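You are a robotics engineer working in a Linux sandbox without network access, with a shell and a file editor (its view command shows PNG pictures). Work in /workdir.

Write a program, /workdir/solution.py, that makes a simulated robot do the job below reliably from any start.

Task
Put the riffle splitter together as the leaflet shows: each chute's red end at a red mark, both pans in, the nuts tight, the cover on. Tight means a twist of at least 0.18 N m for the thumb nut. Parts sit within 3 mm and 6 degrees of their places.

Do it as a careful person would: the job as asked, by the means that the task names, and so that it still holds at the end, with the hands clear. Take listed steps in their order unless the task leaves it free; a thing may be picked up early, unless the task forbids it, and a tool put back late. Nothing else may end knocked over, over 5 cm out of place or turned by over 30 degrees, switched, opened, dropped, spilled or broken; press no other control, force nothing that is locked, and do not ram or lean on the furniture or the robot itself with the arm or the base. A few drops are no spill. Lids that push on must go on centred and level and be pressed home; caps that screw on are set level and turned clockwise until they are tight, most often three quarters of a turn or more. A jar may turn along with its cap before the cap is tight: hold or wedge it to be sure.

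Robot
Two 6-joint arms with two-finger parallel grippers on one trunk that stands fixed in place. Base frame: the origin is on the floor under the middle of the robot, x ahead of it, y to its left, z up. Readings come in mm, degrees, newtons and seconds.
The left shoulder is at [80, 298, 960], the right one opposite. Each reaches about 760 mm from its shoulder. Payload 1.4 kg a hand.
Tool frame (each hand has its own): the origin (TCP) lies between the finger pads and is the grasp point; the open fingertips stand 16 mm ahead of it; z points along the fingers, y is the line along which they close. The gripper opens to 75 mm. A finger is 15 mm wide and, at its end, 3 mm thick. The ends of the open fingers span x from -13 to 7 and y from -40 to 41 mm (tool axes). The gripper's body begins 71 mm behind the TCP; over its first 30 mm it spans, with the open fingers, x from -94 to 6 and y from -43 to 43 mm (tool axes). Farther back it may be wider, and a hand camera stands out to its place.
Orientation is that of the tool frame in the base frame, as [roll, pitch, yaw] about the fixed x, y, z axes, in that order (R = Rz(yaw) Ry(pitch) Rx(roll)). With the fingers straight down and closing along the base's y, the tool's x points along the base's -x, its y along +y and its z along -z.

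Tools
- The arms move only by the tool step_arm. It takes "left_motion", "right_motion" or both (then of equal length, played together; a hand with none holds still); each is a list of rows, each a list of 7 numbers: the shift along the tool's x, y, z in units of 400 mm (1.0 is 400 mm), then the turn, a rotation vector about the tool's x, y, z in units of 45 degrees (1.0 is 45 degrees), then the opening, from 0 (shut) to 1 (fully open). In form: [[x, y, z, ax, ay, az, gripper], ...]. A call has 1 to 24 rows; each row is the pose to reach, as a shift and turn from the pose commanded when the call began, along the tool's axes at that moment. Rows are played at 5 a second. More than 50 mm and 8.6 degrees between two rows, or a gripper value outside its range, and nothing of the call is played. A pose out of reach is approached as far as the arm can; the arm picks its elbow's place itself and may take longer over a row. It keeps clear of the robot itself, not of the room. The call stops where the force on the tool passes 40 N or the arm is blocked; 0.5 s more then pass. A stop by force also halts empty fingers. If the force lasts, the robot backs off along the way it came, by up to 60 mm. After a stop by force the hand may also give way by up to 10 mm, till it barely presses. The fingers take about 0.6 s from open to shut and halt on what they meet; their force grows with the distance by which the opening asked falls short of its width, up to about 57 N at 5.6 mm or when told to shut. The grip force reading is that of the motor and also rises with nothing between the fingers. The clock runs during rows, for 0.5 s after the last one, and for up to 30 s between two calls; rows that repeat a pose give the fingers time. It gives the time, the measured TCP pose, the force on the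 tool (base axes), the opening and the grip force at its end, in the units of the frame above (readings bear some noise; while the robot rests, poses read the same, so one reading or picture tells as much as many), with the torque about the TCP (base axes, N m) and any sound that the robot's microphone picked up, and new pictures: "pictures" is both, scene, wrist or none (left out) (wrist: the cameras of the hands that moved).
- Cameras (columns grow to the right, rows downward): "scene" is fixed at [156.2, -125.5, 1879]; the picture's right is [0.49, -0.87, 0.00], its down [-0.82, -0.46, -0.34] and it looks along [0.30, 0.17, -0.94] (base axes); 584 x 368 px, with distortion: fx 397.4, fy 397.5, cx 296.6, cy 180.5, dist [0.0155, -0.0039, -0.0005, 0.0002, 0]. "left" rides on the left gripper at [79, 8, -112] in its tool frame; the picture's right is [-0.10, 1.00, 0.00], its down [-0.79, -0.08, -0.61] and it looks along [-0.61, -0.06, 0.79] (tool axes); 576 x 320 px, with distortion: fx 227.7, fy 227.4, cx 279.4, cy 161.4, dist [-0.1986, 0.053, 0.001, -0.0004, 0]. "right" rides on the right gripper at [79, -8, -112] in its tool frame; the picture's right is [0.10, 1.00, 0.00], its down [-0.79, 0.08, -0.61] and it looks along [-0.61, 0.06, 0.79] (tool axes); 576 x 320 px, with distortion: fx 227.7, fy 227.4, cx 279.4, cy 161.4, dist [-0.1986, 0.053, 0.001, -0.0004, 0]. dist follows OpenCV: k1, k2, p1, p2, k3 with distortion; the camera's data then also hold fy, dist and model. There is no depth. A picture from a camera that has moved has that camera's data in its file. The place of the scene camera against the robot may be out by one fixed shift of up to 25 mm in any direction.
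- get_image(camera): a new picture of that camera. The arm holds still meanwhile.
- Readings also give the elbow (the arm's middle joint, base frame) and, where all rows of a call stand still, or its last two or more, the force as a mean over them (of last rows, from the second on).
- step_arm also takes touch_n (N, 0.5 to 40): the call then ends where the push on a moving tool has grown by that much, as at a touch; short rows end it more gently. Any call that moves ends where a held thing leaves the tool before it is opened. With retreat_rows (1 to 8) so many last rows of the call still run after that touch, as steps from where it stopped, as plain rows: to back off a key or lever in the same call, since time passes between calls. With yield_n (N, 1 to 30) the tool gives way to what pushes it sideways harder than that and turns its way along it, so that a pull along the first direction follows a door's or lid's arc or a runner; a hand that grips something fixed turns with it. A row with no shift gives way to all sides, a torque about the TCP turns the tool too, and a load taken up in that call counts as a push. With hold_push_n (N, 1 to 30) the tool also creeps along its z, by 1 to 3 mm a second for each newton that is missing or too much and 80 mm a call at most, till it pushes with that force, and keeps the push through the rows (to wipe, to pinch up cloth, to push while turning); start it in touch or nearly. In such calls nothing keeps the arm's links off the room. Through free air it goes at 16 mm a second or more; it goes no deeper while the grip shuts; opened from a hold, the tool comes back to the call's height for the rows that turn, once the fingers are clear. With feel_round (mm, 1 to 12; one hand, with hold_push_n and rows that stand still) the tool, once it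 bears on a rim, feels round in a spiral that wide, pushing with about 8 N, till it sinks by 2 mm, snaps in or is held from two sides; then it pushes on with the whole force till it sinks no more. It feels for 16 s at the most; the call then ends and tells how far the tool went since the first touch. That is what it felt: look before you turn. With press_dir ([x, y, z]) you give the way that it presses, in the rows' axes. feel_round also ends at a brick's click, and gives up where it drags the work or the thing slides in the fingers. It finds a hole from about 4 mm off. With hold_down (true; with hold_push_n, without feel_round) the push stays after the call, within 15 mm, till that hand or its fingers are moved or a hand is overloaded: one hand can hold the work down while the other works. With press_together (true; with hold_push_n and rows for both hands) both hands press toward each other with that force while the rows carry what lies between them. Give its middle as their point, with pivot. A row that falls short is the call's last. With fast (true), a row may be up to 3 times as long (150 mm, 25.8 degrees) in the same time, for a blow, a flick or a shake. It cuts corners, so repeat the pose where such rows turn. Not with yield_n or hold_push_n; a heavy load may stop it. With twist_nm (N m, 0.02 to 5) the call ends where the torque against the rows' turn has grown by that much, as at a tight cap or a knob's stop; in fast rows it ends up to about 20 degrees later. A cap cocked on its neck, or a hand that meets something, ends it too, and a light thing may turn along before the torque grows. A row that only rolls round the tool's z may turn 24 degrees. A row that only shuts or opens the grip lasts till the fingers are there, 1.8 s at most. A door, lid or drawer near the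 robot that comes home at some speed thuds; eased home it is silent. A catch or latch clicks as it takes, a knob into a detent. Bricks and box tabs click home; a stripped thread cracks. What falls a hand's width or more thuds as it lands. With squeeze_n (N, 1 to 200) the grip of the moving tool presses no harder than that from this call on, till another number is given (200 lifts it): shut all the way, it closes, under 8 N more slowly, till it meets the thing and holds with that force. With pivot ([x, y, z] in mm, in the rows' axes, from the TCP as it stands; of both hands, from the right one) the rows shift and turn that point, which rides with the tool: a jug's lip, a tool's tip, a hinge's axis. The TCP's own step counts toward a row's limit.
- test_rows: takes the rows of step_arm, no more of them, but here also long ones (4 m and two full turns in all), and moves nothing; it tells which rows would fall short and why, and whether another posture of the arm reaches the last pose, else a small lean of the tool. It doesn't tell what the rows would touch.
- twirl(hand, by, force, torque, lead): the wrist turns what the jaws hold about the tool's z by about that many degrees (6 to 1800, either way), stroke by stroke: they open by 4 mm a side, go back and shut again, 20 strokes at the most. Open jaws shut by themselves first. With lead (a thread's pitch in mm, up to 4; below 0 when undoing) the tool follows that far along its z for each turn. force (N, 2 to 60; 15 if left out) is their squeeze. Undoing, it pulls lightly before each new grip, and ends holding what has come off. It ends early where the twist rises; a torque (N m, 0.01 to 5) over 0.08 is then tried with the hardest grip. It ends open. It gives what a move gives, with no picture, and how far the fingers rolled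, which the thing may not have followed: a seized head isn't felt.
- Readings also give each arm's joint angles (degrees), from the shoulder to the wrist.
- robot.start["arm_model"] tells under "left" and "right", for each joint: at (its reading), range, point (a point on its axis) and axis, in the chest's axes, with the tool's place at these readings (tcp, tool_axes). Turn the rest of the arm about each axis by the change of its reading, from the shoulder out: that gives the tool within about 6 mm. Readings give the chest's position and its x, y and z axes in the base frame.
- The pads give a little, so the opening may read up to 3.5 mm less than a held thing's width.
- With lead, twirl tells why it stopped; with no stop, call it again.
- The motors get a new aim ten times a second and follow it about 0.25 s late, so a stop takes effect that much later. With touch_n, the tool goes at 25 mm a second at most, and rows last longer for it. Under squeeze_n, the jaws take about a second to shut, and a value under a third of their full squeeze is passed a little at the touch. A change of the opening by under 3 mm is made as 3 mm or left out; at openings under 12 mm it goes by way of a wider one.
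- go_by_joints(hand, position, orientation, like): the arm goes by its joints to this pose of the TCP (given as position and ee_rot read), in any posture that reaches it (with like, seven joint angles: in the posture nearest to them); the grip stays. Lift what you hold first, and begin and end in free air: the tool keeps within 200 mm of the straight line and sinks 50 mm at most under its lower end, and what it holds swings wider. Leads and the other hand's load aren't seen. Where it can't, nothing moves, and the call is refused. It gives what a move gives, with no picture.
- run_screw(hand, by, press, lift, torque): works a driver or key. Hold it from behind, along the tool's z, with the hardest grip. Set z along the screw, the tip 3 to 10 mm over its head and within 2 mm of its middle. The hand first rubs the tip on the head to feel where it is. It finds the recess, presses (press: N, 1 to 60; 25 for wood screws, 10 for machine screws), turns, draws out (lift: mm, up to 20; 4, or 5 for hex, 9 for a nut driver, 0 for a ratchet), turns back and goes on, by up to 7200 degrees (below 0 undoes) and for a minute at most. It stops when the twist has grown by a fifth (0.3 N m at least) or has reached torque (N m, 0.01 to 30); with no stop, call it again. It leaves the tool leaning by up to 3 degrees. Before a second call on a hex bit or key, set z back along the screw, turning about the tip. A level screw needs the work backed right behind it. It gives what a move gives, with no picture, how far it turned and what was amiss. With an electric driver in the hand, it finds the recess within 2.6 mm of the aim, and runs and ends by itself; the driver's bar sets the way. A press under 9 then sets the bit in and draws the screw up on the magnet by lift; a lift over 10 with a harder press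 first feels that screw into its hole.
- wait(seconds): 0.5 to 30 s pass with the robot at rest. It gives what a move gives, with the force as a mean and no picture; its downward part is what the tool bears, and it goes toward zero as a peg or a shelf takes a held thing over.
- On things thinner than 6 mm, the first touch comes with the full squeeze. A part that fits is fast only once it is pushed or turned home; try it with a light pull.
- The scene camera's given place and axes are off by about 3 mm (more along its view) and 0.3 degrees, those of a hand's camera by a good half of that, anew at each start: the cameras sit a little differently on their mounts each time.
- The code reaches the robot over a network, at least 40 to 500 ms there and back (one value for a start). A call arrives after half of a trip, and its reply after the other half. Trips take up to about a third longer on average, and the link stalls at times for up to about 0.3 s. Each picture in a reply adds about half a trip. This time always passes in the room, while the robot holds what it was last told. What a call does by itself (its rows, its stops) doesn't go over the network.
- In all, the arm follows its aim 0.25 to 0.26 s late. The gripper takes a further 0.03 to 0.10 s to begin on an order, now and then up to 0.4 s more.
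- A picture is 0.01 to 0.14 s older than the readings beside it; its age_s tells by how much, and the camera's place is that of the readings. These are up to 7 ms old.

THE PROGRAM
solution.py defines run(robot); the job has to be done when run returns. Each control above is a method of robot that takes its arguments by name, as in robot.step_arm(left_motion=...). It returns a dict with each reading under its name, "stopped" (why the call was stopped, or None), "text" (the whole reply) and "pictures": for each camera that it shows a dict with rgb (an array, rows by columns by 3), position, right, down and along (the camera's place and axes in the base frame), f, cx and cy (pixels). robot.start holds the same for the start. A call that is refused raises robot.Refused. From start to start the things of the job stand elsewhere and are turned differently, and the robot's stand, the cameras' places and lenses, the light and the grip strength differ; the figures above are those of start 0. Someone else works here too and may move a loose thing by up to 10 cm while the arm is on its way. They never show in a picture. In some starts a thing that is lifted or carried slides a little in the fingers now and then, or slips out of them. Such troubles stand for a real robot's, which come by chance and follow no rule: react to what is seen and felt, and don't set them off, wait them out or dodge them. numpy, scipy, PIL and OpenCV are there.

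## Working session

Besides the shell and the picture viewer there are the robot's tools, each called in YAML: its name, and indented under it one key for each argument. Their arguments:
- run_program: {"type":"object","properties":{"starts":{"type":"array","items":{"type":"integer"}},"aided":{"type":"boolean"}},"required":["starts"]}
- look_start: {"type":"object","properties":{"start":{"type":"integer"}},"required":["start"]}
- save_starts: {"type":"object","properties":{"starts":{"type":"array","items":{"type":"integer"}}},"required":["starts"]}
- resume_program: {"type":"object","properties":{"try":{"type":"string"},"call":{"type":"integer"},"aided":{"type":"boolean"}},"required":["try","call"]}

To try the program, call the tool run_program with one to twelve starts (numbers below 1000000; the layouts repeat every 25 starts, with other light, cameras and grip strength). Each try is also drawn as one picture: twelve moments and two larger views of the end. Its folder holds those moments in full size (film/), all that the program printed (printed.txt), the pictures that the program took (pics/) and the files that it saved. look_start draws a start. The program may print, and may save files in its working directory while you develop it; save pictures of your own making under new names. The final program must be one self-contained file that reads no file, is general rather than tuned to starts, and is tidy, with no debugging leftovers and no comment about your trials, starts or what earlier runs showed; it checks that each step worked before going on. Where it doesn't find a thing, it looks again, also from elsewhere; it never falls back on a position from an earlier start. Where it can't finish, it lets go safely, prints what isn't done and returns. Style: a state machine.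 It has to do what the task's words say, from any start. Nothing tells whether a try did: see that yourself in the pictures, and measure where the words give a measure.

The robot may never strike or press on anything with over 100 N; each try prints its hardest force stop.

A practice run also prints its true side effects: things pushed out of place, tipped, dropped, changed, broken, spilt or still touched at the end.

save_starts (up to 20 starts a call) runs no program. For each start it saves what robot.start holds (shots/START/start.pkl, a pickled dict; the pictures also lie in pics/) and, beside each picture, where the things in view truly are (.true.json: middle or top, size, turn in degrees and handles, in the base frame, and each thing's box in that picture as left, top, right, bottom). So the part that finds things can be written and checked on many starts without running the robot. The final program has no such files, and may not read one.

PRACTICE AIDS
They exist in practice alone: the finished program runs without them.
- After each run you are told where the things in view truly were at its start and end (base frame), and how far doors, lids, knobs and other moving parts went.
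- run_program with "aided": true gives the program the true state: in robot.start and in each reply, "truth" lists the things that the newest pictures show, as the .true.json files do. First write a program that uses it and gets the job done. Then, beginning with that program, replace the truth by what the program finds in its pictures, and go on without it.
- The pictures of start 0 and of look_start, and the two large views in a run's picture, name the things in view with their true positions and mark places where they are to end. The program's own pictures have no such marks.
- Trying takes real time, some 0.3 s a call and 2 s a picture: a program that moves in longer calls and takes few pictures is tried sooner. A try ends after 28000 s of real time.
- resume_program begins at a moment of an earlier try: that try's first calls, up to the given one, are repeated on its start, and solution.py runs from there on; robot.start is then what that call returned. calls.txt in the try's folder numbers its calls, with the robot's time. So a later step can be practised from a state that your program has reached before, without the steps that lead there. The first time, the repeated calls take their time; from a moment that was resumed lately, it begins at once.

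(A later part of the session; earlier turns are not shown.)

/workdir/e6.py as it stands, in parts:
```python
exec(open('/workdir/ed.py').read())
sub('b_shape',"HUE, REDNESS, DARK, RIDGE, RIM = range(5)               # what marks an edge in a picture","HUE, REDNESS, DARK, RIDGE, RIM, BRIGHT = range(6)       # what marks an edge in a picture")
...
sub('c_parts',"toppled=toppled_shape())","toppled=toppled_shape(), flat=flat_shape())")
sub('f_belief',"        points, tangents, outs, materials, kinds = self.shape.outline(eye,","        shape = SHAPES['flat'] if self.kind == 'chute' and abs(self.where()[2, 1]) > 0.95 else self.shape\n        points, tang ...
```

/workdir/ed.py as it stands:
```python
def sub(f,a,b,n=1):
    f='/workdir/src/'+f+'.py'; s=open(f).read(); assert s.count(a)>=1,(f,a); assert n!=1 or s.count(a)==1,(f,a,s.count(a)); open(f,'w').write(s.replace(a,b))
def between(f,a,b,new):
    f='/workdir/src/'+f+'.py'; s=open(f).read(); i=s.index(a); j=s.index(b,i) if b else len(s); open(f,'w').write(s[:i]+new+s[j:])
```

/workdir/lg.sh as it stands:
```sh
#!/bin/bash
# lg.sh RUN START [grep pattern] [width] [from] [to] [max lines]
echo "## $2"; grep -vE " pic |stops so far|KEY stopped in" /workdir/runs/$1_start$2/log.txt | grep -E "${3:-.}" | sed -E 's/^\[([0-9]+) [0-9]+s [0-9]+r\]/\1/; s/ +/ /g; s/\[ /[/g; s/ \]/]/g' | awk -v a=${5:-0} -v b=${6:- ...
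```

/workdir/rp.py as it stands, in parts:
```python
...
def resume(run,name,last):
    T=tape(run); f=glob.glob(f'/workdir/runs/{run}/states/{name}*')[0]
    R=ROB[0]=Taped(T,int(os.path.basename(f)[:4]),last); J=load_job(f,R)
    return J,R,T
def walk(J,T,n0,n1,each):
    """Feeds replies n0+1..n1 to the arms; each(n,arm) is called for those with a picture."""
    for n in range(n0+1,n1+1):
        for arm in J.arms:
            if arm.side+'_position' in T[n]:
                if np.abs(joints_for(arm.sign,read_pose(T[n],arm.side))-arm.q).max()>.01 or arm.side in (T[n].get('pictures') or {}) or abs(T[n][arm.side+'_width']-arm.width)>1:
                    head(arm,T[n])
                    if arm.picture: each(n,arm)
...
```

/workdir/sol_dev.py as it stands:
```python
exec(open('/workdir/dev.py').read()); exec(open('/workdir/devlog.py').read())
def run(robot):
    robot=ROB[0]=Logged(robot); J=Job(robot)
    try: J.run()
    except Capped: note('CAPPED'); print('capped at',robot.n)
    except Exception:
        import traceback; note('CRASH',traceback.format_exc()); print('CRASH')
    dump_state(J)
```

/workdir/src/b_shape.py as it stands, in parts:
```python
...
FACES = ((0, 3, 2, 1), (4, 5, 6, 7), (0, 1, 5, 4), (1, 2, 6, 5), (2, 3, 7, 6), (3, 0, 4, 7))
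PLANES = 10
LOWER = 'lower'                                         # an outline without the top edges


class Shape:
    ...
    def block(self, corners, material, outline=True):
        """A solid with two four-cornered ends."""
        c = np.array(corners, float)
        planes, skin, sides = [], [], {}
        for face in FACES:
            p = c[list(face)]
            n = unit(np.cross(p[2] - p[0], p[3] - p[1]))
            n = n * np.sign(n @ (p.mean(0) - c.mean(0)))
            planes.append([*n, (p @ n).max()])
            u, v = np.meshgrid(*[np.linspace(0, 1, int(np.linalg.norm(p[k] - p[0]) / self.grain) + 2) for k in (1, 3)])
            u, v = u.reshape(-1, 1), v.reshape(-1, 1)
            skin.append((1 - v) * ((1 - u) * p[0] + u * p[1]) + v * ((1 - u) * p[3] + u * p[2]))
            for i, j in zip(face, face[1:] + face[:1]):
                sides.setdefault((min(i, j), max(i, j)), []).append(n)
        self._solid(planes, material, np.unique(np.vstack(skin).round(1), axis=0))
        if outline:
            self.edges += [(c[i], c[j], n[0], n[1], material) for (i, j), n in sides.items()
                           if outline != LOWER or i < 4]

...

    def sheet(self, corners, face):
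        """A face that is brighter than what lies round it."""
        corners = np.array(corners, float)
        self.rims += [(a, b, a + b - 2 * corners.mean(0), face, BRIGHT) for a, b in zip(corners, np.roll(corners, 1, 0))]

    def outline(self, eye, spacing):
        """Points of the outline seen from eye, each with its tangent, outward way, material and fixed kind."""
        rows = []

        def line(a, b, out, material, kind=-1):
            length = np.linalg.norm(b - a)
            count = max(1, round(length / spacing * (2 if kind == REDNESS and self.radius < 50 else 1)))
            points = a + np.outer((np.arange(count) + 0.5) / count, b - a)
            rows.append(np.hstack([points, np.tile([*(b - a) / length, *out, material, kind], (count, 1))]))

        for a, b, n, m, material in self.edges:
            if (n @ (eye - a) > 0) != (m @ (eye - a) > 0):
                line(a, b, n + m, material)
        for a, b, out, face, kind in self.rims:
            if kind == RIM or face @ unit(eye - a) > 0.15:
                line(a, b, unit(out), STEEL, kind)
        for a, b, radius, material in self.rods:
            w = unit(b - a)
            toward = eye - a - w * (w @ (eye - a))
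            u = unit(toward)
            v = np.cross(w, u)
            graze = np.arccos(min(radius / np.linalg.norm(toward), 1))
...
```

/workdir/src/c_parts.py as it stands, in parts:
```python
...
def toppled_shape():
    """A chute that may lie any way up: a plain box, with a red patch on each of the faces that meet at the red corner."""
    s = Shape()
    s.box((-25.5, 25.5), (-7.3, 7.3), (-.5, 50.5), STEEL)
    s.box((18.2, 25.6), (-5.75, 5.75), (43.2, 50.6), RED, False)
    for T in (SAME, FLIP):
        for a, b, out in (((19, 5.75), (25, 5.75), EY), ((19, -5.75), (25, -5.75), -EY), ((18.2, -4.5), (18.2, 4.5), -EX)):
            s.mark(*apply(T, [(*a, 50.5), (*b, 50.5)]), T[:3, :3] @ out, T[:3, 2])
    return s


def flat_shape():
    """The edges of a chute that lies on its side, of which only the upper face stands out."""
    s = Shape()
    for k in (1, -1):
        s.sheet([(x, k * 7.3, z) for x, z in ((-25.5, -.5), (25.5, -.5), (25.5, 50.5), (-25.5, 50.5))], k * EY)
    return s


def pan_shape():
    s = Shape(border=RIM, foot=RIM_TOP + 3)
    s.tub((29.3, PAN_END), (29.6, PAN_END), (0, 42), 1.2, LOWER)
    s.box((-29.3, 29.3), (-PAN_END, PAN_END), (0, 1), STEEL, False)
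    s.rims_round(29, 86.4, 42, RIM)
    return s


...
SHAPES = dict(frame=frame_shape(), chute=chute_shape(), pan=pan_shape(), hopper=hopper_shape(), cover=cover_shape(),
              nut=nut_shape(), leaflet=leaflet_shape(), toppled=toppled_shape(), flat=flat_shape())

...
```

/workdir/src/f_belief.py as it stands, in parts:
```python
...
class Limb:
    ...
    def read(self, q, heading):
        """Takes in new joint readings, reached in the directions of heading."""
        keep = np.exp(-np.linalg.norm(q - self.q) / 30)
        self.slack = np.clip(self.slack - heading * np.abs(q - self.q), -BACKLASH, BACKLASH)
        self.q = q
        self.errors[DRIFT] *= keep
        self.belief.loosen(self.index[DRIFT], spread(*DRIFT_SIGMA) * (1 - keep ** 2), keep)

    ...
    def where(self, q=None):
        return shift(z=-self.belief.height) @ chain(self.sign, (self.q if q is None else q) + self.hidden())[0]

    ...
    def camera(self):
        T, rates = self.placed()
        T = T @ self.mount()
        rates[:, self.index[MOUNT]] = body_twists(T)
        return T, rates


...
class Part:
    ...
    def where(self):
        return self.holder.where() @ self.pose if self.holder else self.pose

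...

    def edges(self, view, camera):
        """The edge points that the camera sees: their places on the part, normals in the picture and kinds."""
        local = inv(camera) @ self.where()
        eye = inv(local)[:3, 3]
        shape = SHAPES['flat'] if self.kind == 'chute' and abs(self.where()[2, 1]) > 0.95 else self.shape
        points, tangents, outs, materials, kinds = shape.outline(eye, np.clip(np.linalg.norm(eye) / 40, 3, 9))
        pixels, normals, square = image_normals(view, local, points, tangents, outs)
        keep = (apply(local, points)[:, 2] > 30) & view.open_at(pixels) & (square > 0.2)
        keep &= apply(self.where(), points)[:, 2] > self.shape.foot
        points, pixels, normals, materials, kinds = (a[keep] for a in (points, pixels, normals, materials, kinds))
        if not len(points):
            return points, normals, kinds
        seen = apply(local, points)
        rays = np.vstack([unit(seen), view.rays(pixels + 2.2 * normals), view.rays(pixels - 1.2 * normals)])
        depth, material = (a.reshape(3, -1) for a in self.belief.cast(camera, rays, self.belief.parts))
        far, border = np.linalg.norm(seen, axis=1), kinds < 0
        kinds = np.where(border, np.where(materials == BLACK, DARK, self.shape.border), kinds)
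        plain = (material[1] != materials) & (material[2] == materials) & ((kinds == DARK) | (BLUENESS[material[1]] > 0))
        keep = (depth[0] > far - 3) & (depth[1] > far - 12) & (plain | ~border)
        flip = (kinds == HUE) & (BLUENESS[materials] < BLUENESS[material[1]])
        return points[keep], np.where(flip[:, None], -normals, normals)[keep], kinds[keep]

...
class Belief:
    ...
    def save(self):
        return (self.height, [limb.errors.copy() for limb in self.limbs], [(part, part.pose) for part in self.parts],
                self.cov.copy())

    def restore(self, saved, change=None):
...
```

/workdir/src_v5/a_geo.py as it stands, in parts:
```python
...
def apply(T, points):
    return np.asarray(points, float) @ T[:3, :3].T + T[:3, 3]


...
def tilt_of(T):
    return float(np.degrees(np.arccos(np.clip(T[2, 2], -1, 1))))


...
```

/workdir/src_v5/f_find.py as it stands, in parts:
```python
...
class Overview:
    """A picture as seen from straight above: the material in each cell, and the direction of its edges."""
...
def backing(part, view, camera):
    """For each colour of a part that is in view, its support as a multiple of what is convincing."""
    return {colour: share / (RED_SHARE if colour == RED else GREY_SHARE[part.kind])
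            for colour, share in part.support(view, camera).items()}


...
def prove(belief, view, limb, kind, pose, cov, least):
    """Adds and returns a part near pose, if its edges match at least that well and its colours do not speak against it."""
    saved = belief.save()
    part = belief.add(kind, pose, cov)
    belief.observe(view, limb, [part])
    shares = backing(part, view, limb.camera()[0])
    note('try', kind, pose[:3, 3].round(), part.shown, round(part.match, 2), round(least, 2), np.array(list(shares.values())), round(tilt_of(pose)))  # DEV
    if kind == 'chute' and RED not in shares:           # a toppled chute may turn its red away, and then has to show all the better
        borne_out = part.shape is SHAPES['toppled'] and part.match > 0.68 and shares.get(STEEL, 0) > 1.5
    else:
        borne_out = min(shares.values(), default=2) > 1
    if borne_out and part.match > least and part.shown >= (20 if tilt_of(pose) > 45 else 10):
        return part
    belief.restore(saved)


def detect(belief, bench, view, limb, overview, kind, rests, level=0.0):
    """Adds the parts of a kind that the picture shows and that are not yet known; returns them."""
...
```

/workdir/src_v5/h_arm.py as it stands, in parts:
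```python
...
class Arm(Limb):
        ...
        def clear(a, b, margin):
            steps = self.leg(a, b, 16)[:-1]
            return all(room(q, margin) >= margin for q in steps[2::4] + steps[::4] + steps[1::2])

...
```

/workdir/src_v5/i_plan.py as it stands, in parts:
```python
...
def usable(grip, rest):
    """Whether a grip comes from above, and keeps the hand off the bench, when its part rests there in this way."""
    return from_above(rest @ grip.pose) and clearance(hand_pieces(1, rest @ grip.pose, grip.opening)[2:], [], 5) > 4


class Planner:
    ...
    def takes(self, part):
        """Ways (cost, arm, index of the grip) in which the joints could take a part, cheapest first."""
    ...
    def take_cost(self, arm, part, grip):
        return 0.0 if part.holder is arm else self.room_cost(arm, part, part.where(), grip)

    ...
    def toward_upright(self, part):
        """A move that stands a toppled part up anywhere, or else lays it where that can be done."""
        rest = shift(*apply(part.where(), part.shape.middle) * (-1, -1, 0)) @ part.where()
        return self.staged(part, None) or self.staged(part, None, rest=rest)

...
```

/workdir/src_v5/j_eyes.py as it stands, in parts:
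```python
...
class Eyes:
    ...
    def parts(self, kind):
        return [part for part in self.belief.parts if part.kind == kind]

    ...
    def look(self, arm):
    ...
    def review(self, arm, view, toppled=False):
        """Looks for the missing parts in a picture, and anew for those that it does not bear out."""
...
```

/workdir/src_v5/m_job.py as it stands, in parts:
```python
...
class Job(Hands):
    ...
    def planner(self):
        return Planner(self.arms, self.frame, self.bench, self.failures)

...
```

View /workdir/tmp/a.png

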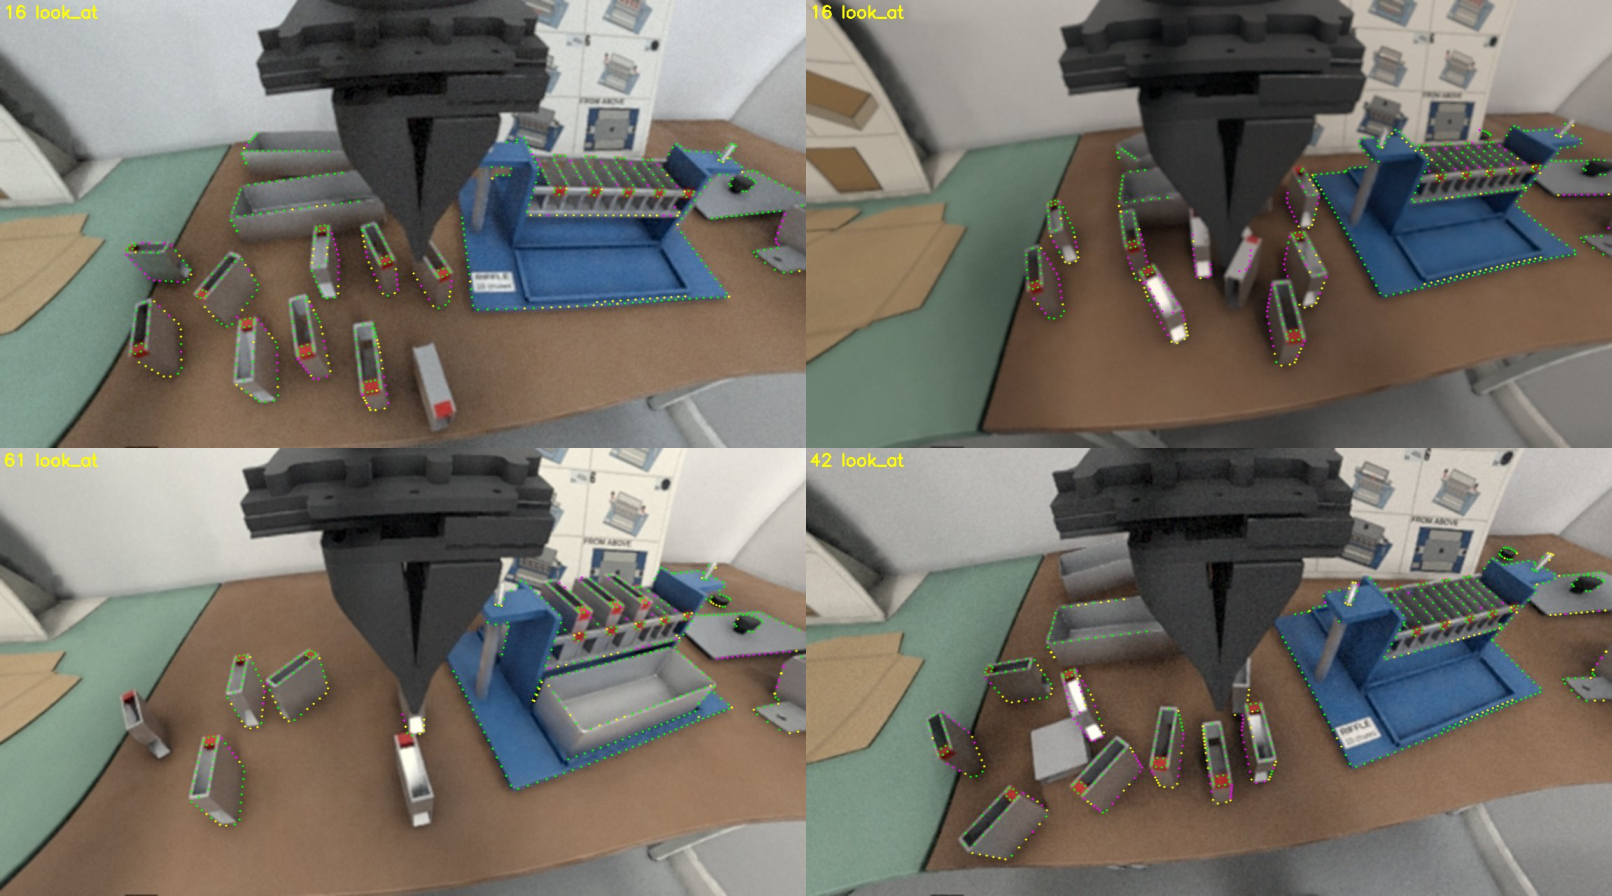

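```bash
cd /workdir && cat > e7.py <<'EOF'
exec(open('/workdir/ed.py').read())
between('c_parts','def flat_shape():','def pan_shape():','')
sub('c_parts',", flat=flat_shape())",")")
sub('c_parts','''    s.box((-25.5, 25.5), (-7.3, 7.3), (-.5, 50.5), STEEL)
''','''    s.box((-25.5, 25.5), (-7.3, 7.3), (-.5, 50.5), STEEL, TOP)
''')
sub('b_shape','''LOWER = 'lower'                                         # an outline without the top edges
''','''LOWER, TOP = 'lower', 'top'                             # an outline without the top edges; that of whichever face is up
''')
between('b_shape','    def sheet(self','    def outline(self','')
sub('b_shape','''                sides.setdefault((min(i, j), max(i, j)), []).append(n)
''','''                sides.setdefault((min(i, j), max(i, j)), []).append(n)
                self.rims += [(c[i], c[j], c[i] + c[j] - 2 * p.mean(0), n, BRIGHT)] * (outline == TOP)
''')
sub('b_shape','''def outline(self, eye, spacing):''','''def outline(self, eye, up, spacing):''')
sub('b_shape','''        for a, b, n, m, material in self.edges:
''','''        rims = [(*rim, face, kind) for *rim, face, kind in self.rims if kind != BRIGHT or face @ up > 0.95]
        for a, b, n, m, material in self.edges * (VARIANT[0] or all(rim[-1] != BRIGHT for rim in rims)):
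''')
sub('b_shape',"for a, b, out, face, kind in self.rims:","for a, b, out, face, kind in rims:")
sub('b_shape',"PLANES = 10\n","PLANES = 10\nVARIANT = [0]\n")
sub('f_belief',"        shape = SHAPES['flat'] if self.kind == 'chute' and abs(self.where()[2, 1]) > 0.95 else self.shape\n        points, tangents, outs, materials, kinds = shape.outline(eye, np.clip(np.linalg.norm(eye) / 40, 3, 9))",
 "        points, tangents, outs, materials, kinds = self.shape.outline(eye, self.where()[2, :3], np.clip(np.linalg.norm(eye) / 40, 3, 9))")
EOF
python e7.py; grep -n "\.outline(" src/*.py devlog.py; cat > t66.py <<'EOF'
exec(open('/workdir/rp.py').read())
import sys
VARIANT[0]=int(sys.argv[1])
cases=[('023_start203','0028_SEARCH',30),('023_start206','0031_SEARCH',35),('025_start400','0127_SEARCH',143),('025_start402','0066_SEARCH',79)]
for run,name,n in cases:
    J,R,T=resume(run,name,0)
    print('#',run)
    tries=[]
    def note(*a):
        if a[0]=='try': tries.append(a)
    base=list(J.belief.parts)
    def each(k,arm):
        v=J.look(arm); cam=arm.camera()[0]; ov=Overview(v,cam)
        t=T[k].get('truth'); t=t['things'] if isinstance(t,dict) else t
        tr=[(x['centre'],x['yaw']) for x in t or [] if KIND.get(x['name'])=='chute' and x['tilt']>20]
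        COUNTS['chute']=20
        global borne
        sv=J.belief.save()
        detect(J.belief,J.bench,v,arm,ov,'chute',TOPPLED['chute'][1:]) 
        J.belief.restore(sv)
        best=sorted(tries,key=lambda t:-t[4]*(t[3]>=10))[:4]
        print(k,tr,' | '.join(f"{t[2][:2].astype(int)} {t[3]} {t[4]} {t[6].round(1)}" for t in best if t[4]>.5 and t[3]>=10))
        tries.clear()
    walk(J,T,int(name[:4]),n,each)
EOF
(python t66.py 0 > tmp/o1 2>&1 & python t66.py 1 > tmp/o2 2>&1; wait); cat tmp/o1 | cut -c1-230 | sed 's/\.0,/,/g'; echo;  cat tmp/o2 | sed -E 's/\[\(.*\)\]//' | cut -c1-230
```

```text
src/f_belief.py:105:        points, tangents, outs, materials, kinds = self.shape.outline(eye, self.where()[2, :3], np.clip(np.linalg.norm(eye) / 40, 3, 9))
# 023_start203
29 [([349, 130, 766.0], -81.0)] [335 130] 20 0.95 [2.3]
30 [([349, 130, 766.0], -81.0)] 
# 023_start206
32 [([432, 195, 766.0], 60.0)] [447 285] 18 0.78 [1.5] | [431 282] 18 0.56 [0.9]
33 [([432, 195, 766.0], 60.0)] [400 200] 26 0.96 [0.7] | [401 219] 26 0.85 [2.6] | [392 243] 28 0.68 [0.8] | [381 218] 28 0.68 [0.1]
34 [([432, 195, 766.0], 60.0)] [440 255] 28 1.0 [1.7] | [408 216] 30 0.93 [2.8] | [399 205] 30 0.87 [1.2] | [371 194] 30 0.57 [1.9]
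35 [([432, 195, 766.0], 60.0)] [409 215] 26 0.96 [2.8] | [420 128] 20 0.75 [0.3] | [400 239] 28 0.75 [0.8] | [470 128] 20 0.7 [0.3]
# 025_start400
128 [([386, 478, 766.0], -49.0), ([384, 307, 747.0], -54.0), ([392, 372, 747.0], -6.0)] [420 347] 20 0.75 [0.6] | [382 328] 20 0.55 [3.]
129 [([386, 478, 766.0], -49.0), ([384, 307, 747.0], -54.0), ([392, 372, 747.0], -6.0)] [433 386] 20 0.85 [1.4] | [430 357] 20 0.85 [0.8] | [412 362] 22 0.59 [1.6] | [391 363] 24 0.58 [2.3]
130 [([386, 478, 766.0], -49.0), ([384, 307, 747.0], -54.0), ([392, 372, 747.0], -6.0)] [355 449] 16 0.62 [0.9] | [305 454] 16 0.62 [0.9] | [342 267] 24 0.62 [1.6]
131 [([386, 478, 766.0], -49.0), ([384, 307, 747.0], -54.0), ([392, 372, 747.0], -6.0)] [ 620 -104] 16 0.81 [0.7] | [ 629 -117] 16 0.81 [1.1] | [ 629 -117] 20 0.7 [1.] | [ 620 -104] 20 0.65 [0.7]
132 [([386, 478, 766.0], -49.0), ([384, 307, 747.0], -54.0), ([392, 372, 747.0], -6.0)] 
133 [([386, 478, 766.0], -49.0), ([384, 307, 747.0], -54.0), ([392, 372, 747.0], -6.0)] 
134 [([386, 478, 766.0], -49.0), ([384, 307, 747.0], -54.0), ([392, 372, 747.0], -6.0)] [432 353] 18 0.94 [1.9] | [367 426] 20 0.8 [1.1] | [417 364] 18 0.61 [1.5] | [361 397] 20 0.55 [2.4]
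135 [([386, 478, 766.0], -49.0), ([384, 307, 747.0], -54.0), ([392, 372, 747.0], -6.0)] 
136 [([386, 478, 766.0], -49.0), ([384, 307, 747.0], -54.0), ([392, 372, 747.0], -6.0)] [456 387] 18 0.83 [2.] | [506 395] 17 0.82 [1.9] | [506 395] 17 0.82 [1.9] | [518 395] 17 0.65 [1.9]
137 [([386, 478, 766.0], -49.0), ([384, 307, 747.0], -54.0), ([392, 372, 747.0], -6.0)] [373 445] 17 1.0 [1.3] | [412 477] 17 1.0 [1.3] | [439 347] 20 1.0 [1.9] | [384 427] 20 1.0 [1.4]
138 [([386, 478, 766.0], -49.0), ([384, 307, 747.0], -54.0), ([392, 372, 747.0], -6.0)] [407 211] 22 0.59 [0.7] | [416 208] 20 0.55 [0.7] | [408 344] 24 0.54 [1.4]
139 [([386, 478, 766.0], -49.0), ([384, 307, 747.0], -54.0), ([392, 372, 747.0], -6.0)] [405 331] 24 1.0 [0.8] | [450 309] 19 0.95 [0.5] | [414 359] 26 0.85 [1.9] | [426 387] 26 0.62 [1.3]
140 [([386, 478, 766.0], -49.0), ([384, 307, 747.0], -54.0), ([392, 372, 747.0], -6.0)] [341 265] 30 0.57 [1.5] | [305 442] 18 0.56 [0.9] | [355 442] 18 0.56 [0.9] | [408 191] 26 0.54 [0.8]
141 [([386, 478, 766.0], -49.0), ([384, 307, 747.0], -54.0), ([392, 372, 747.0], -6.0)] [431 355] 20 0.95 [1.8] | [362 436] 26 0.69 [1.1] | [375 438] 24 0.58 [1.3] | [414 238] 16 0.56 [0.7]
142 [([386, 478, 766.0], -49.0), ([384, 307, 747.0], -54.0), ([392, 372, 747.0], -6.0)] [372 447] 24 1.0 [2.]
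143 [([386, 478, 766.0], -49.0), ([384, 307, 747.0], -54.0), ([392, 372, 747.0], -6.0)] [426 352] 24 0.71 [1.1] | [411 358] 26 0.62 [1.8] | [421 382] 24 0.58 [0.9] | [409 389] 26 0.58 [1.6]
# 025_start402
67 [([420, 313, 747.0], 147.0)] [372 123] 16 1.0 [] | [421 127] 16 1.0 [] | [355 302] 22 0.77 [0.7] | [400 124] 16 0.75 [0.5]
68 [([420, 313, 747.0], 147.0)] [454 312] 16 0.69 [2.8] | [406 295] 18 0.67 [2.8] | [350 148] 26 0.65 [0.6] | [467 158] 15 0.6 [0.2]
69 [([420, 313, 747.0], 147.0)] [ 609 -210] 16 0.81 [1.4] | [ 599 -201] 16 0.81 [1.2] | [ 631 -239] 19 0.68 [1.1] | [ 609 -210] 20 0.65 [1.3]
70 [([420, 313, 747.0], 147.0)] 
71 [([420, 313, 747.0], 147.0)] 
72 [([420, 313, 747.0], 147.0)] [497 122] 16 0.75 [0.5] | [448 131] 16 0.75 [0.5] | [352 302] 20 0.65 [0.4] | [378 118] 16 0.62 [1.4]
73 [([420, 313, 747.0], 147.0)] 
74 [([420, 313, 747.0], 147.0)] 
75 [([420, 313, 747.0], 147.0)] [404 261] 20 1.0 [1.7] | [353 210] 17 0.82 [0.1] | [403 201] 15 0.8 [0.1] | [403 201] 19 0.74 [0.1 0. ]
76 [([420, 313, 747.0], 147.0)] 
77 [([420, 313, 747.0], 147.0)] [360 157] 20 1.0 [1.] | [373 152] 20 1.0 [2.2] | [353 186] 20 1.0 [1.5] | [347 157] 20 0.85 [0.3]
78 [([420, 313, 747.0], 147.0)] [357 156] 20 0.6 [1.5] | [369 156] 17 0.53 [1.8]
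79 [([420, 313, 747.0], 147.0)] [359 230] 28 0.68 [0.6] | [353 207] 28 0.64 [0.1] | [357 239] 28 0.61 [0.5] | [394 231] 26 0.54 [0.3]

# 023_start203
29  [335 130] 48 0.65 [2.3] | [384 138] 49 0.65 [2.4] | [384 138] 69 0.62 [2.5 2.2]
30  
# 023_start206
32  
33  [413 213] 66 0.56 [2.9 1.9] | [401 219] 62 0.55 [2.8] | [413 213] 60 0.53 [2.8] | [400 200] 52 0.52 [1.3]
34  [408 216] 77 0.62 [2.9 1.7] | [408 216] 71 0.55 [2.8] | [440 255] 58 0.55 [1.7]
35  [409 215] 67 0.6 [3.  1.9] | [409 215] 62 0.55 [2.8]
# 025_start400
128  
129  
130  
131  [ 491 -140] 17 0.76 [2.1]
132  
133  
134  [383 429] 40 0.55 [2.1]
135  
136  
137  [373 445] 40 0.85 [1.3] | [412 477] 40 0.8 [1.3] | [452 391] 34 0.62 [1.7] | [434 431] 44 0.55 [1.5]
138  
139  
140  
141  [431 355] 40 0.7 [1.9]
142  [372 447] 39 0.77 [1.5] | [410 480] 39 0.77 [1.5]
143  
# 025_start402
67  [391  69] 38 0.61 [1.6] | [383 118] 38 0.61 [1.6] | [388  81] 34 0.56 [1.8] | [380 131] 34 0.56 [1.8]
68  [531 151] 25 0.52 [1.4]
69  [ 528 -341] 12 0.83 [1.4] | [ 528 -291] 12 0.83 [1.5] | [ 517 -328] 11 0.82 [1.4] | [ 517 -328] 11 0.73 [1.3]
70  
71  
72  [399 195] 24 0.58 [1.] | [391  70] 39 0.51 [1.5]
73  
74  
75  
76  
77  [373 152] 35 0.63 [2.7]
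78  
79  
```

```bash
cd /workdir && cp src_v5/*.py src/ && python e6.py && cat > e7.py <<'EOF'
exec(open('/workdir/ed.py').read())
sub('f_belief',"        shape = SHAPES['flat'] if self.kind == 'chute' and abs(self.where()[2, 1]) > 0.95 else self.shape\n","        shape = SHAPES['flat'] if self.lies_flat() else self.shape\n")
sub('f_belief','''    def edges(self, view, camera):
        """The edge points that the camera sees''','''    def lies_flat(self):
        return self.kind == 'chute' and abs(self.where()[2, 1]) > 0.95

    def edges(self, view, camera):
        """The edge points that the camera sees''')
sub('f_find',"part.match > 0.68 and shares.get(STEEL, 0) > 1.5","part.match > (0.8 if part.lies_flat() else 0.5) and shares.get(STEEL, 0) > 2.2")
EOF
python e7.py; cat > t67.py <<'EOF'
exec(open('/workdir/rp.py').read())
import sys
cases=[('023_start203','0028_SEARCH',30),('023_start206','0031_SEARCH',35),('025_start400','0127_SEARCH',140),('025_start402','0066_SEARCH',98),('023_start200','0028_SEARCH',50),('023_start208','0027_SEARCH',45),('023_start201','0026_SEARCH',42),('025_start406','0062_SEARCH',84)]
for run,name,n in cases[int(sys.argv[1])::2]:
    try: J,R,T=resume(run,name,0)
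    except IndexError: print('no state',run,name,os.listdir(f'/workdir/runs/{run}/states')); continue
    print('#',run); out=[]
    def note(*a): pass
    base=list(J.belief.parts)
    def each(k,arm):
        v=J.look(arm); J.review(arm,v,toppled=True)
        t=T[k].get('truth'); t=t['things'] if isinstance(t,dict) else t
        if not out: print('true',[(x['centre'],x['tilt']) for x in t or [] if KIND.get(x['name'])=='chute' and x['tilt']>20]); out.append(1)
        new=[(*apply(p.pose,p.shape.middle).round().astype(int),round(tilt_of(p.pose)),p.shown,round(p.match,2),*np.round(list(backing(p,v,arm.camera()[0]).values()),1)) for p in J.parts('chute') if p not in base]
        if new: print(' ',k,' | '.join(' '.join(map(str,n)) for n in new))
        J.belief.parts=[p for p in J.belief.parts if p in base]
    walk(J,T,int(name[:4]),n,each)
EOF
(python t67.py 0 > tmp/o1 2>&1 & python t67.py 1 > tmp/o2 2>&1; wait); cat tmp/o1 tmp/o2 | cut -c1-200
```

```text
# 023_start203
true [([349.0, 130.0, 766.0], 90)]
  29 362 133 26 90 42 0.6 2.8 2.1
# 025_start400
true [([386.0, 478.0, 766.0], 90), ([384.0, 307.0, 747.0], 90), ([392.0, 372.0, 747.0], 90)]
  128 382 304 7 91 32 1.0 3.0 2.2 | 390 368 8 89 32 1.0 3.0
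  129 383 304 7 89 32 1.0 3.0 1.4 | 391 368 7 90 30 1.0 3.0
  130 390 368 7 91 28 1.0 3.0 | 382 303 8 92 32 1.0 3.0
  134 391 369 7 91 28 1.0 3.0 | 383 304 7 91 28 1.0 3.0
  137 386 474 26 89 30 0.67 2.2 2.1
  138 357 446 25 0 49 0.41 1.1 1.8 | 383 304 7 91 36 1.0 3.0 2.0 | 390 368 7 88 36 1.0 3.0
  139 391 368 6 90 40 1.0 3.0 | 382 304 7 88 36 1.0 3.0 1.8
  140 390 368 7 91 31 1.0 3.0 | 382 303 8 88 36 1.0 3.0
no state 023_start200 0028_SEARCH ['0029_TAKE.pkl', '0049_TAKE.pkl', '0065_CHOOSE.pkl', '0045_RECOVER.pkl', '0055_FIT.pkl', '0026_SEARCH.pkl', '0029_CHOOSE.pkl', '0049_CHOOSE.pkl', '0045_SEARCH.pkl', 
no state 023_start201 0026_SEARCH ['0067_CHOOSE.pkl', '0025_SEARCH.pkl', '0041_TAKE.pkl', '0041_CHOOSE.pkl', '0048_SET_DOWN.pkl', '0055_CHOOSE.pkl', '0086_FIT.pkl', '0061_SET_DOWN.pkl', '0098_CHOOSE.p
# 023_start206
true [([432.0, 195.0, 766.0], 90)]
  32 404 283 26 90 39 0.54 1.4 2.2
  33 431 204 25 0 44 0.43 2.9 1.9 | 405 278 25 0 57 0.42 2.0 1.7
  34 431 203 25 0 54 0.48 2.9 1.5 | 405 277 25 0 52 0.48 2.2 1.9 | 374 181 26 88 50 0.46 1.0 2.1
  35 375 178 25 0 54 0.46 1.6 2.2 | 431 204 26 90 41 0.41 2.9 2.1
# 025_start402
true [([420.0, 313.0, 747.0], 90)]
  67 413 321 7 91 32 1.0 3.0
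  72 413 321 7 91 24 1.0 3.0
  75 413 321 7 90 28 1.0 3.0
  77 413 320 7 89 21 1.0 3.0
  78 413 320 7 89 20 1.0 3.0
  83 412 321 7 91 24 1.0 3.0
  86 412 320 7 90 28 1.0 3.0
  88 412 320 7 89 21 1.0 3.0
no state 023_start208 0027_SEARCH ['0057_CHOOSE.pkl', '0132_TAKE.pkl', '0063_RECOVER.pkl', '0050_TAKE.pkl', '0070_SEARCH.pkl', '0137_FIT.pkl', '0119_TAKE.pkl', '0119_CHOOSE.pkl', '0106_TAKE.pkl', '009
# 025_start406
true [([375.0, 142.0, 747.0], 90), ([387.0, 194.0, 747.0], 90)]
  63 384 203 7 91 32 1.0 3.0 | 373 151 7 92 32 1.0 3.0
  64 374 150 7 92 28 1.0 3.0 | 384 203 7 92 32 1.0 3.0
  65 373 151 7 90 30 0.93 3.0 | 384 203 7 88 32 1.0 3.0
  69 373 152 8 92 24 1.0 3.0 | 383 204 8 92 28 1.0 3.0
  74 383 204 7 90 28 1.0 3.0 | 373 151 7 91 28 1.0 3.0 | 473 221 26 90 21 0.57 2.7
  78 373 149 8 91 24 1.0 2.9 | 383 205 7 92 22 1.0 3.0
```

```bash
cd /workdir && ls runs/025_start400/states | tail -8 | tr '\n' ' '; ./lg.sh 025 400 "UPRI|exam|take |down" 150 197 240 70; cat > t68.py <<'EOF'
exec(open('/workdir/rp.py').read())
def note(*a): pass
for name in ('0197_CHOOSE','0212_CHOOSE','0227_CHOOSE'):
    J,R,T=resume('025_start400',name,0)
    for c in J.parts('chute'):
        if c.lies_flat():
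            P=J.planner(); print(name,apply(c.pose,c.shape.middle).round(),c.pose[:3,:3].round(2).tolist())
            G=GRIPS['chute']; tk=[(round(cost,1),a.side,i,round(P.take_cost(a,c,G[i]),1)) for cost,a,i in P.takes(c) if usable(G[i],SAME)]
            print('  takes usable upright',tk)
            m=P.toward_upright(c); print('  ',round(m.cost,1),apply(m.goal,c.shape.middle).round(),m.goal[:3,:3].round(2).tolist())
            c.pose=m.goal; P=J.planner()
            print('  then',[(round(cost,1),a.side,i,round(P.take_cost(a,c,G[i]),1)) for cost,a,i in P.takes(c) if usable(G[i],SAME)])
EOF
python t68.py
```

```text
0202_SET_DOWN.pkl 0208_CHOOSE.pkl 0212_CHOOSE.pkl 0212_TAKE.pkl 0218_SET_DOWN.pkl 0224_CHOOSE.pkl 0227_CHOOSE.pkl 0227_TAKE.pkl ## 400
197 examined [3.2 -1.5 0. -1.5] 1 [3.72 4.06 2.12]
197 UPRIGHT (np.float64(11.5), 88)
201 take [0.9 1.4 0.5 -0.5 -0.6 0.3] width 51.8 65 0.54
206 down [-1.6 -0.9 -4.9 0. -0.6 1.]
212 examined [2.2 0. -1. -1.5] 88 []
212 UPRIGHT (np.float64(11.5), 88)
217 take [-0.8 0.9 -1.7 -1.2 -0.3 0.5] width 51.6 61 0.7
222 down [-0.7 0.3 -0.5 -0.1 0. -0.2]
227 examined [2.2 -0.5 -0.5 -1.5] 88 []
227 UPRIGHT (np.float64(8.9), 0)
0197_CHOOSE [388. 370.   6.] [[0.97, 0.01, 0.24], [-0.24, 0.03, 0.97], [0.0, -1.0, 0.03]]
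  takes usable upright [(np.float64(2.5), 'left', 48, inf), (np.float64(2.8), 'left', 49, inf)]
   11.5 [548. 474.   6.] [[0.9, -0.01, -0.44], [0.44, 0.03, 0.9], [0.0, -1.0, 0.03]]
  then [(np.float64(2.3), 'left', 151, np.float64(0.3)), (np.float64(2.7), 'left', 150, np.float64(0.5)), (np.float64(3.8), 'left', 116, np.float64(1.5))]
0212_CHOOSE [551. 479.   7.] [[0.91, -0.01, -0.41], [0.41, 0.03, 0.91], [0.01, -1.0, 0.03]]
  takes usable upright []
   11.5 [576. 474.   7.] [[0.43, -0.02, -0.9], [0.9, 0.02, 0.43], [0.01, -1.0, 0.03]]
  then [(np.float64(1.5), 'left', 150, np.float64(0.6)), (np.float64(1.5), 'left', 151, np.float64(0.3)), (np.float64(2.5), 'left', 116, np.float64(2.1))]
0227_CHOOSE [576. 474.   6.] [[0.43, -0.03, -0.9], [0.9, 0.02, 0.43], [0.01, -1.0, 0.03]]
  takes usable upright [(np.float64(1.5), 'left', 150, np.float64(0.6)), (np.float64(1.5), 'left', 151, np.float64(0.4)), (np.float64(2.5), 'left', 116, np.float64(2.1))]
   8.9 [631. 404.  25.] [[-0.77, 0.64, 0.0], [-0.64, -0.77, 0.0], [0.0, 0.0, 1.0]]
  then [(np.float64(0.7), 'left', 100, 0.0), (np.float64(0.9), 'left', 104, 0.0), (np.float64(1.2), 'left', 108, np.float64(1.7)), (np.float64(1.2), 'left', 101, 0.0), (np.float64(1.4), 'left', 105, 0.0), (np.float64(1.5), 'left', 102, 0.0), (np.float64(1.5), 'left', 112, np.float64(inf)), (np.float64(1.5), 'left', 150, np.float64(0.1)), (np.float64(1.5), 'left', 151, np.float64(0.4)), (np.float64(1.7), 'left', 109, np.float64(1.7)), (np.float64(1.7), 'left', 106, 0.0), (np.float64(2.0), 'left', 103, 0.0), (np.float64(2.0), 'left', 110, inf), (np.float64(2.0), 'left', 113, np.float64(inf)), (np.float64(2.2), 'left', 107, 0.0), (np.float64(2.3), 'left', 114, np.float64(inf)), (np.float64(2.5), 'left', 111, inf), (np.float64(2.5), 'left', 117, 0.0), (np.float64(2.5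), 'left', 116, 0.0), (np.float64(2.8), 'left', 115, np.float64(inf)), (np.float64(2.8), 'left', 49, 0.0), (np.float64(3.2), 'left', 48, 0.0)]
```

```bash
cd /workdir && cat t24.py | head -40; (K="hopper" timeout 500 python t24.py $(seq 0 12) > tmp/o1 2>&1 & K="hopper" timeout 500 python t24.py $(seq 13 24) > tmp/o2 2>&1; wait); cat tmp/o1 tmp/o2 | cut -c1-160
```

```text
exec(open('/workdir/replay.py').read())
def world(st):
    R=type('R',(),{})(); R.start=pickle.load(open(f'/workdir/shots/{st%25}/start.pkl','rb'))
    E=Eyes(R); B=E.belief; f=[x for x in sorted(glob.glob(f'/workdir/runs/0*_start{st}/state.pkl')) if int(x.split('/')[3][:3])<18]
    if f:
        S=pickle.load(open(f[-1],'rb')); parts=S['parts']; E.bench.pose,E.bench.half=S['bench']; leaf=S['leaflet']; B.height=S['height']
        for a,e in zip(E.arms,S['errors']): a.errors=e; a.errors[DRIFT]=0
    else:
        parts=sorted(truth_parts(st),key=lambda p:p[0]!='frame'); r=ROOM[st]; leaf=room_of(st)[1]
        E.bench.pose,E.bench.half=flat(r['back']-241,r['right']+530,0,0),np.array([241.,530])
    for k,T in parts: B.add(k,T,RESTING)
    E.frame=B.parts[0]; B.walls=[E.bench.walls(),(SHAPES['leaflet'],leaf)]
    for a in E.arms: a.q=a.joints(hold((250,420*a.sign,250),0,0)); a.width=20
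    return E
def gname(m):
    T=m.grip.pose; z=T[:3,2]; return 'lean%d'%round(np.degrees(np.arcsin(T[2,0])*-1)) 
def play(st,routes=True):
    E=world(st); out=[]; t0=time.time()
    def go(arm,pose,w):
        if not routes: arm.q=arm.joints(pose); return
        try: arm.route(arm.joints(pose),w)
        except Trouble: out.append('NOROUTE')
        arm.q=arm.joints(pose)
    STEPS=leaflet_steps(True)
    for step in [s for s in STEPS if s[0].kind in os.environ.get("K","pan chute hopper nut cover")]:
        seats=list(step); n=0
        while seats and any(p.seat is None for p in E.parts(seats[0].kind)):
            n+=1; P=Planner(E.arms,E.frame,E.bench,Counter()); m=P.next_move(seats,STEPS[1] if step is STEPS[0] else [])
            if m is None or n>2*len(step)+4: out.append('FAIL-'+seats[0].name.replace(' ','')); [setattr(p,'seat',1) for p in [q for q in E.parts(seats[0].kind) if q.seat is None][:len(seats)]]; break
            out.append('%s%s%s:%.1f'%(m.part.kind[0] if m.part.kind!='cover' else 'k',m.arm.side[0].upper(),'' if m.seat else '>',m.cost)+('p' if m.along else ''))
            for a in E.arms:
                if a is not m.arm: a.q=a.joints(hold((250,420*a.sign,250),0,0))
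            a=m.arm; go(a,shift(z=HOVER)@m.part.where()@m.grip.pose,m.grip.opening)
            m.part.put(a,a.where()@inv(m.grip.pose),RESTING); a.width=m.grip.width; m.part.seat=None
            if m.seat:
                go(a,E.frame.where()@way_in(m.part.kind,m.goal,grip_end(m.goal,m.grip),m.along)[0]@m.grip.pose,0)
                m.part.put(E.frame,E.frame.where()@m.goal,RESTING); m.part.seat=m.seat; seats=[s for s in seats if s is not m.seat]
            else:
                go(a,shift(z=HOVER)@m.goal@m.grip.pose,0); m.part.put(None,m.goal,RESTING)
            a.q=a.joints(shift(z=HOVER)@m.part.where()@m.grip.pose) if a.room(shift(z=HOVER)@m.part.where()@m.grip.pose)>0 else a.q
0 0s hR:0.4
1 0s hR:0.2
2 0s hR:0.2
3 0s hR:0.1
4 0s hR:0.5
5 0s hR:0.4
6 0s hR:0.2
7 0s hR:0.0
8 0s hR:0.2
9 0s hR:0.2
10 0s hR:0.1
11 0s hR:0.2
12 0s hR:0.2
13 0s hR:0.4
14 0s hR:0.3
15 0s hR:0.0
16 0s hR:0.4
17 0s hR:0.0
18 0s hR:0.0
19 0s hR:0.2
20 0s hR:0.1
21 0s hR:0.5
22 0s hR:0.4
23 0s hR:0.2
24 0s hR:0.4
```

```bash
cd /workdir && timeout 500 python mock.py 5 2>&1 | tail -5 | cut -c1-200; python build.py; cp sol_dev.py solution.py; cp -r src src_v6
```

```text
The splitter is assembled.
5 305 calls 869 s 24 []
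undefined []
unused []
unused attrs set()
2587 lines; longest 145
```

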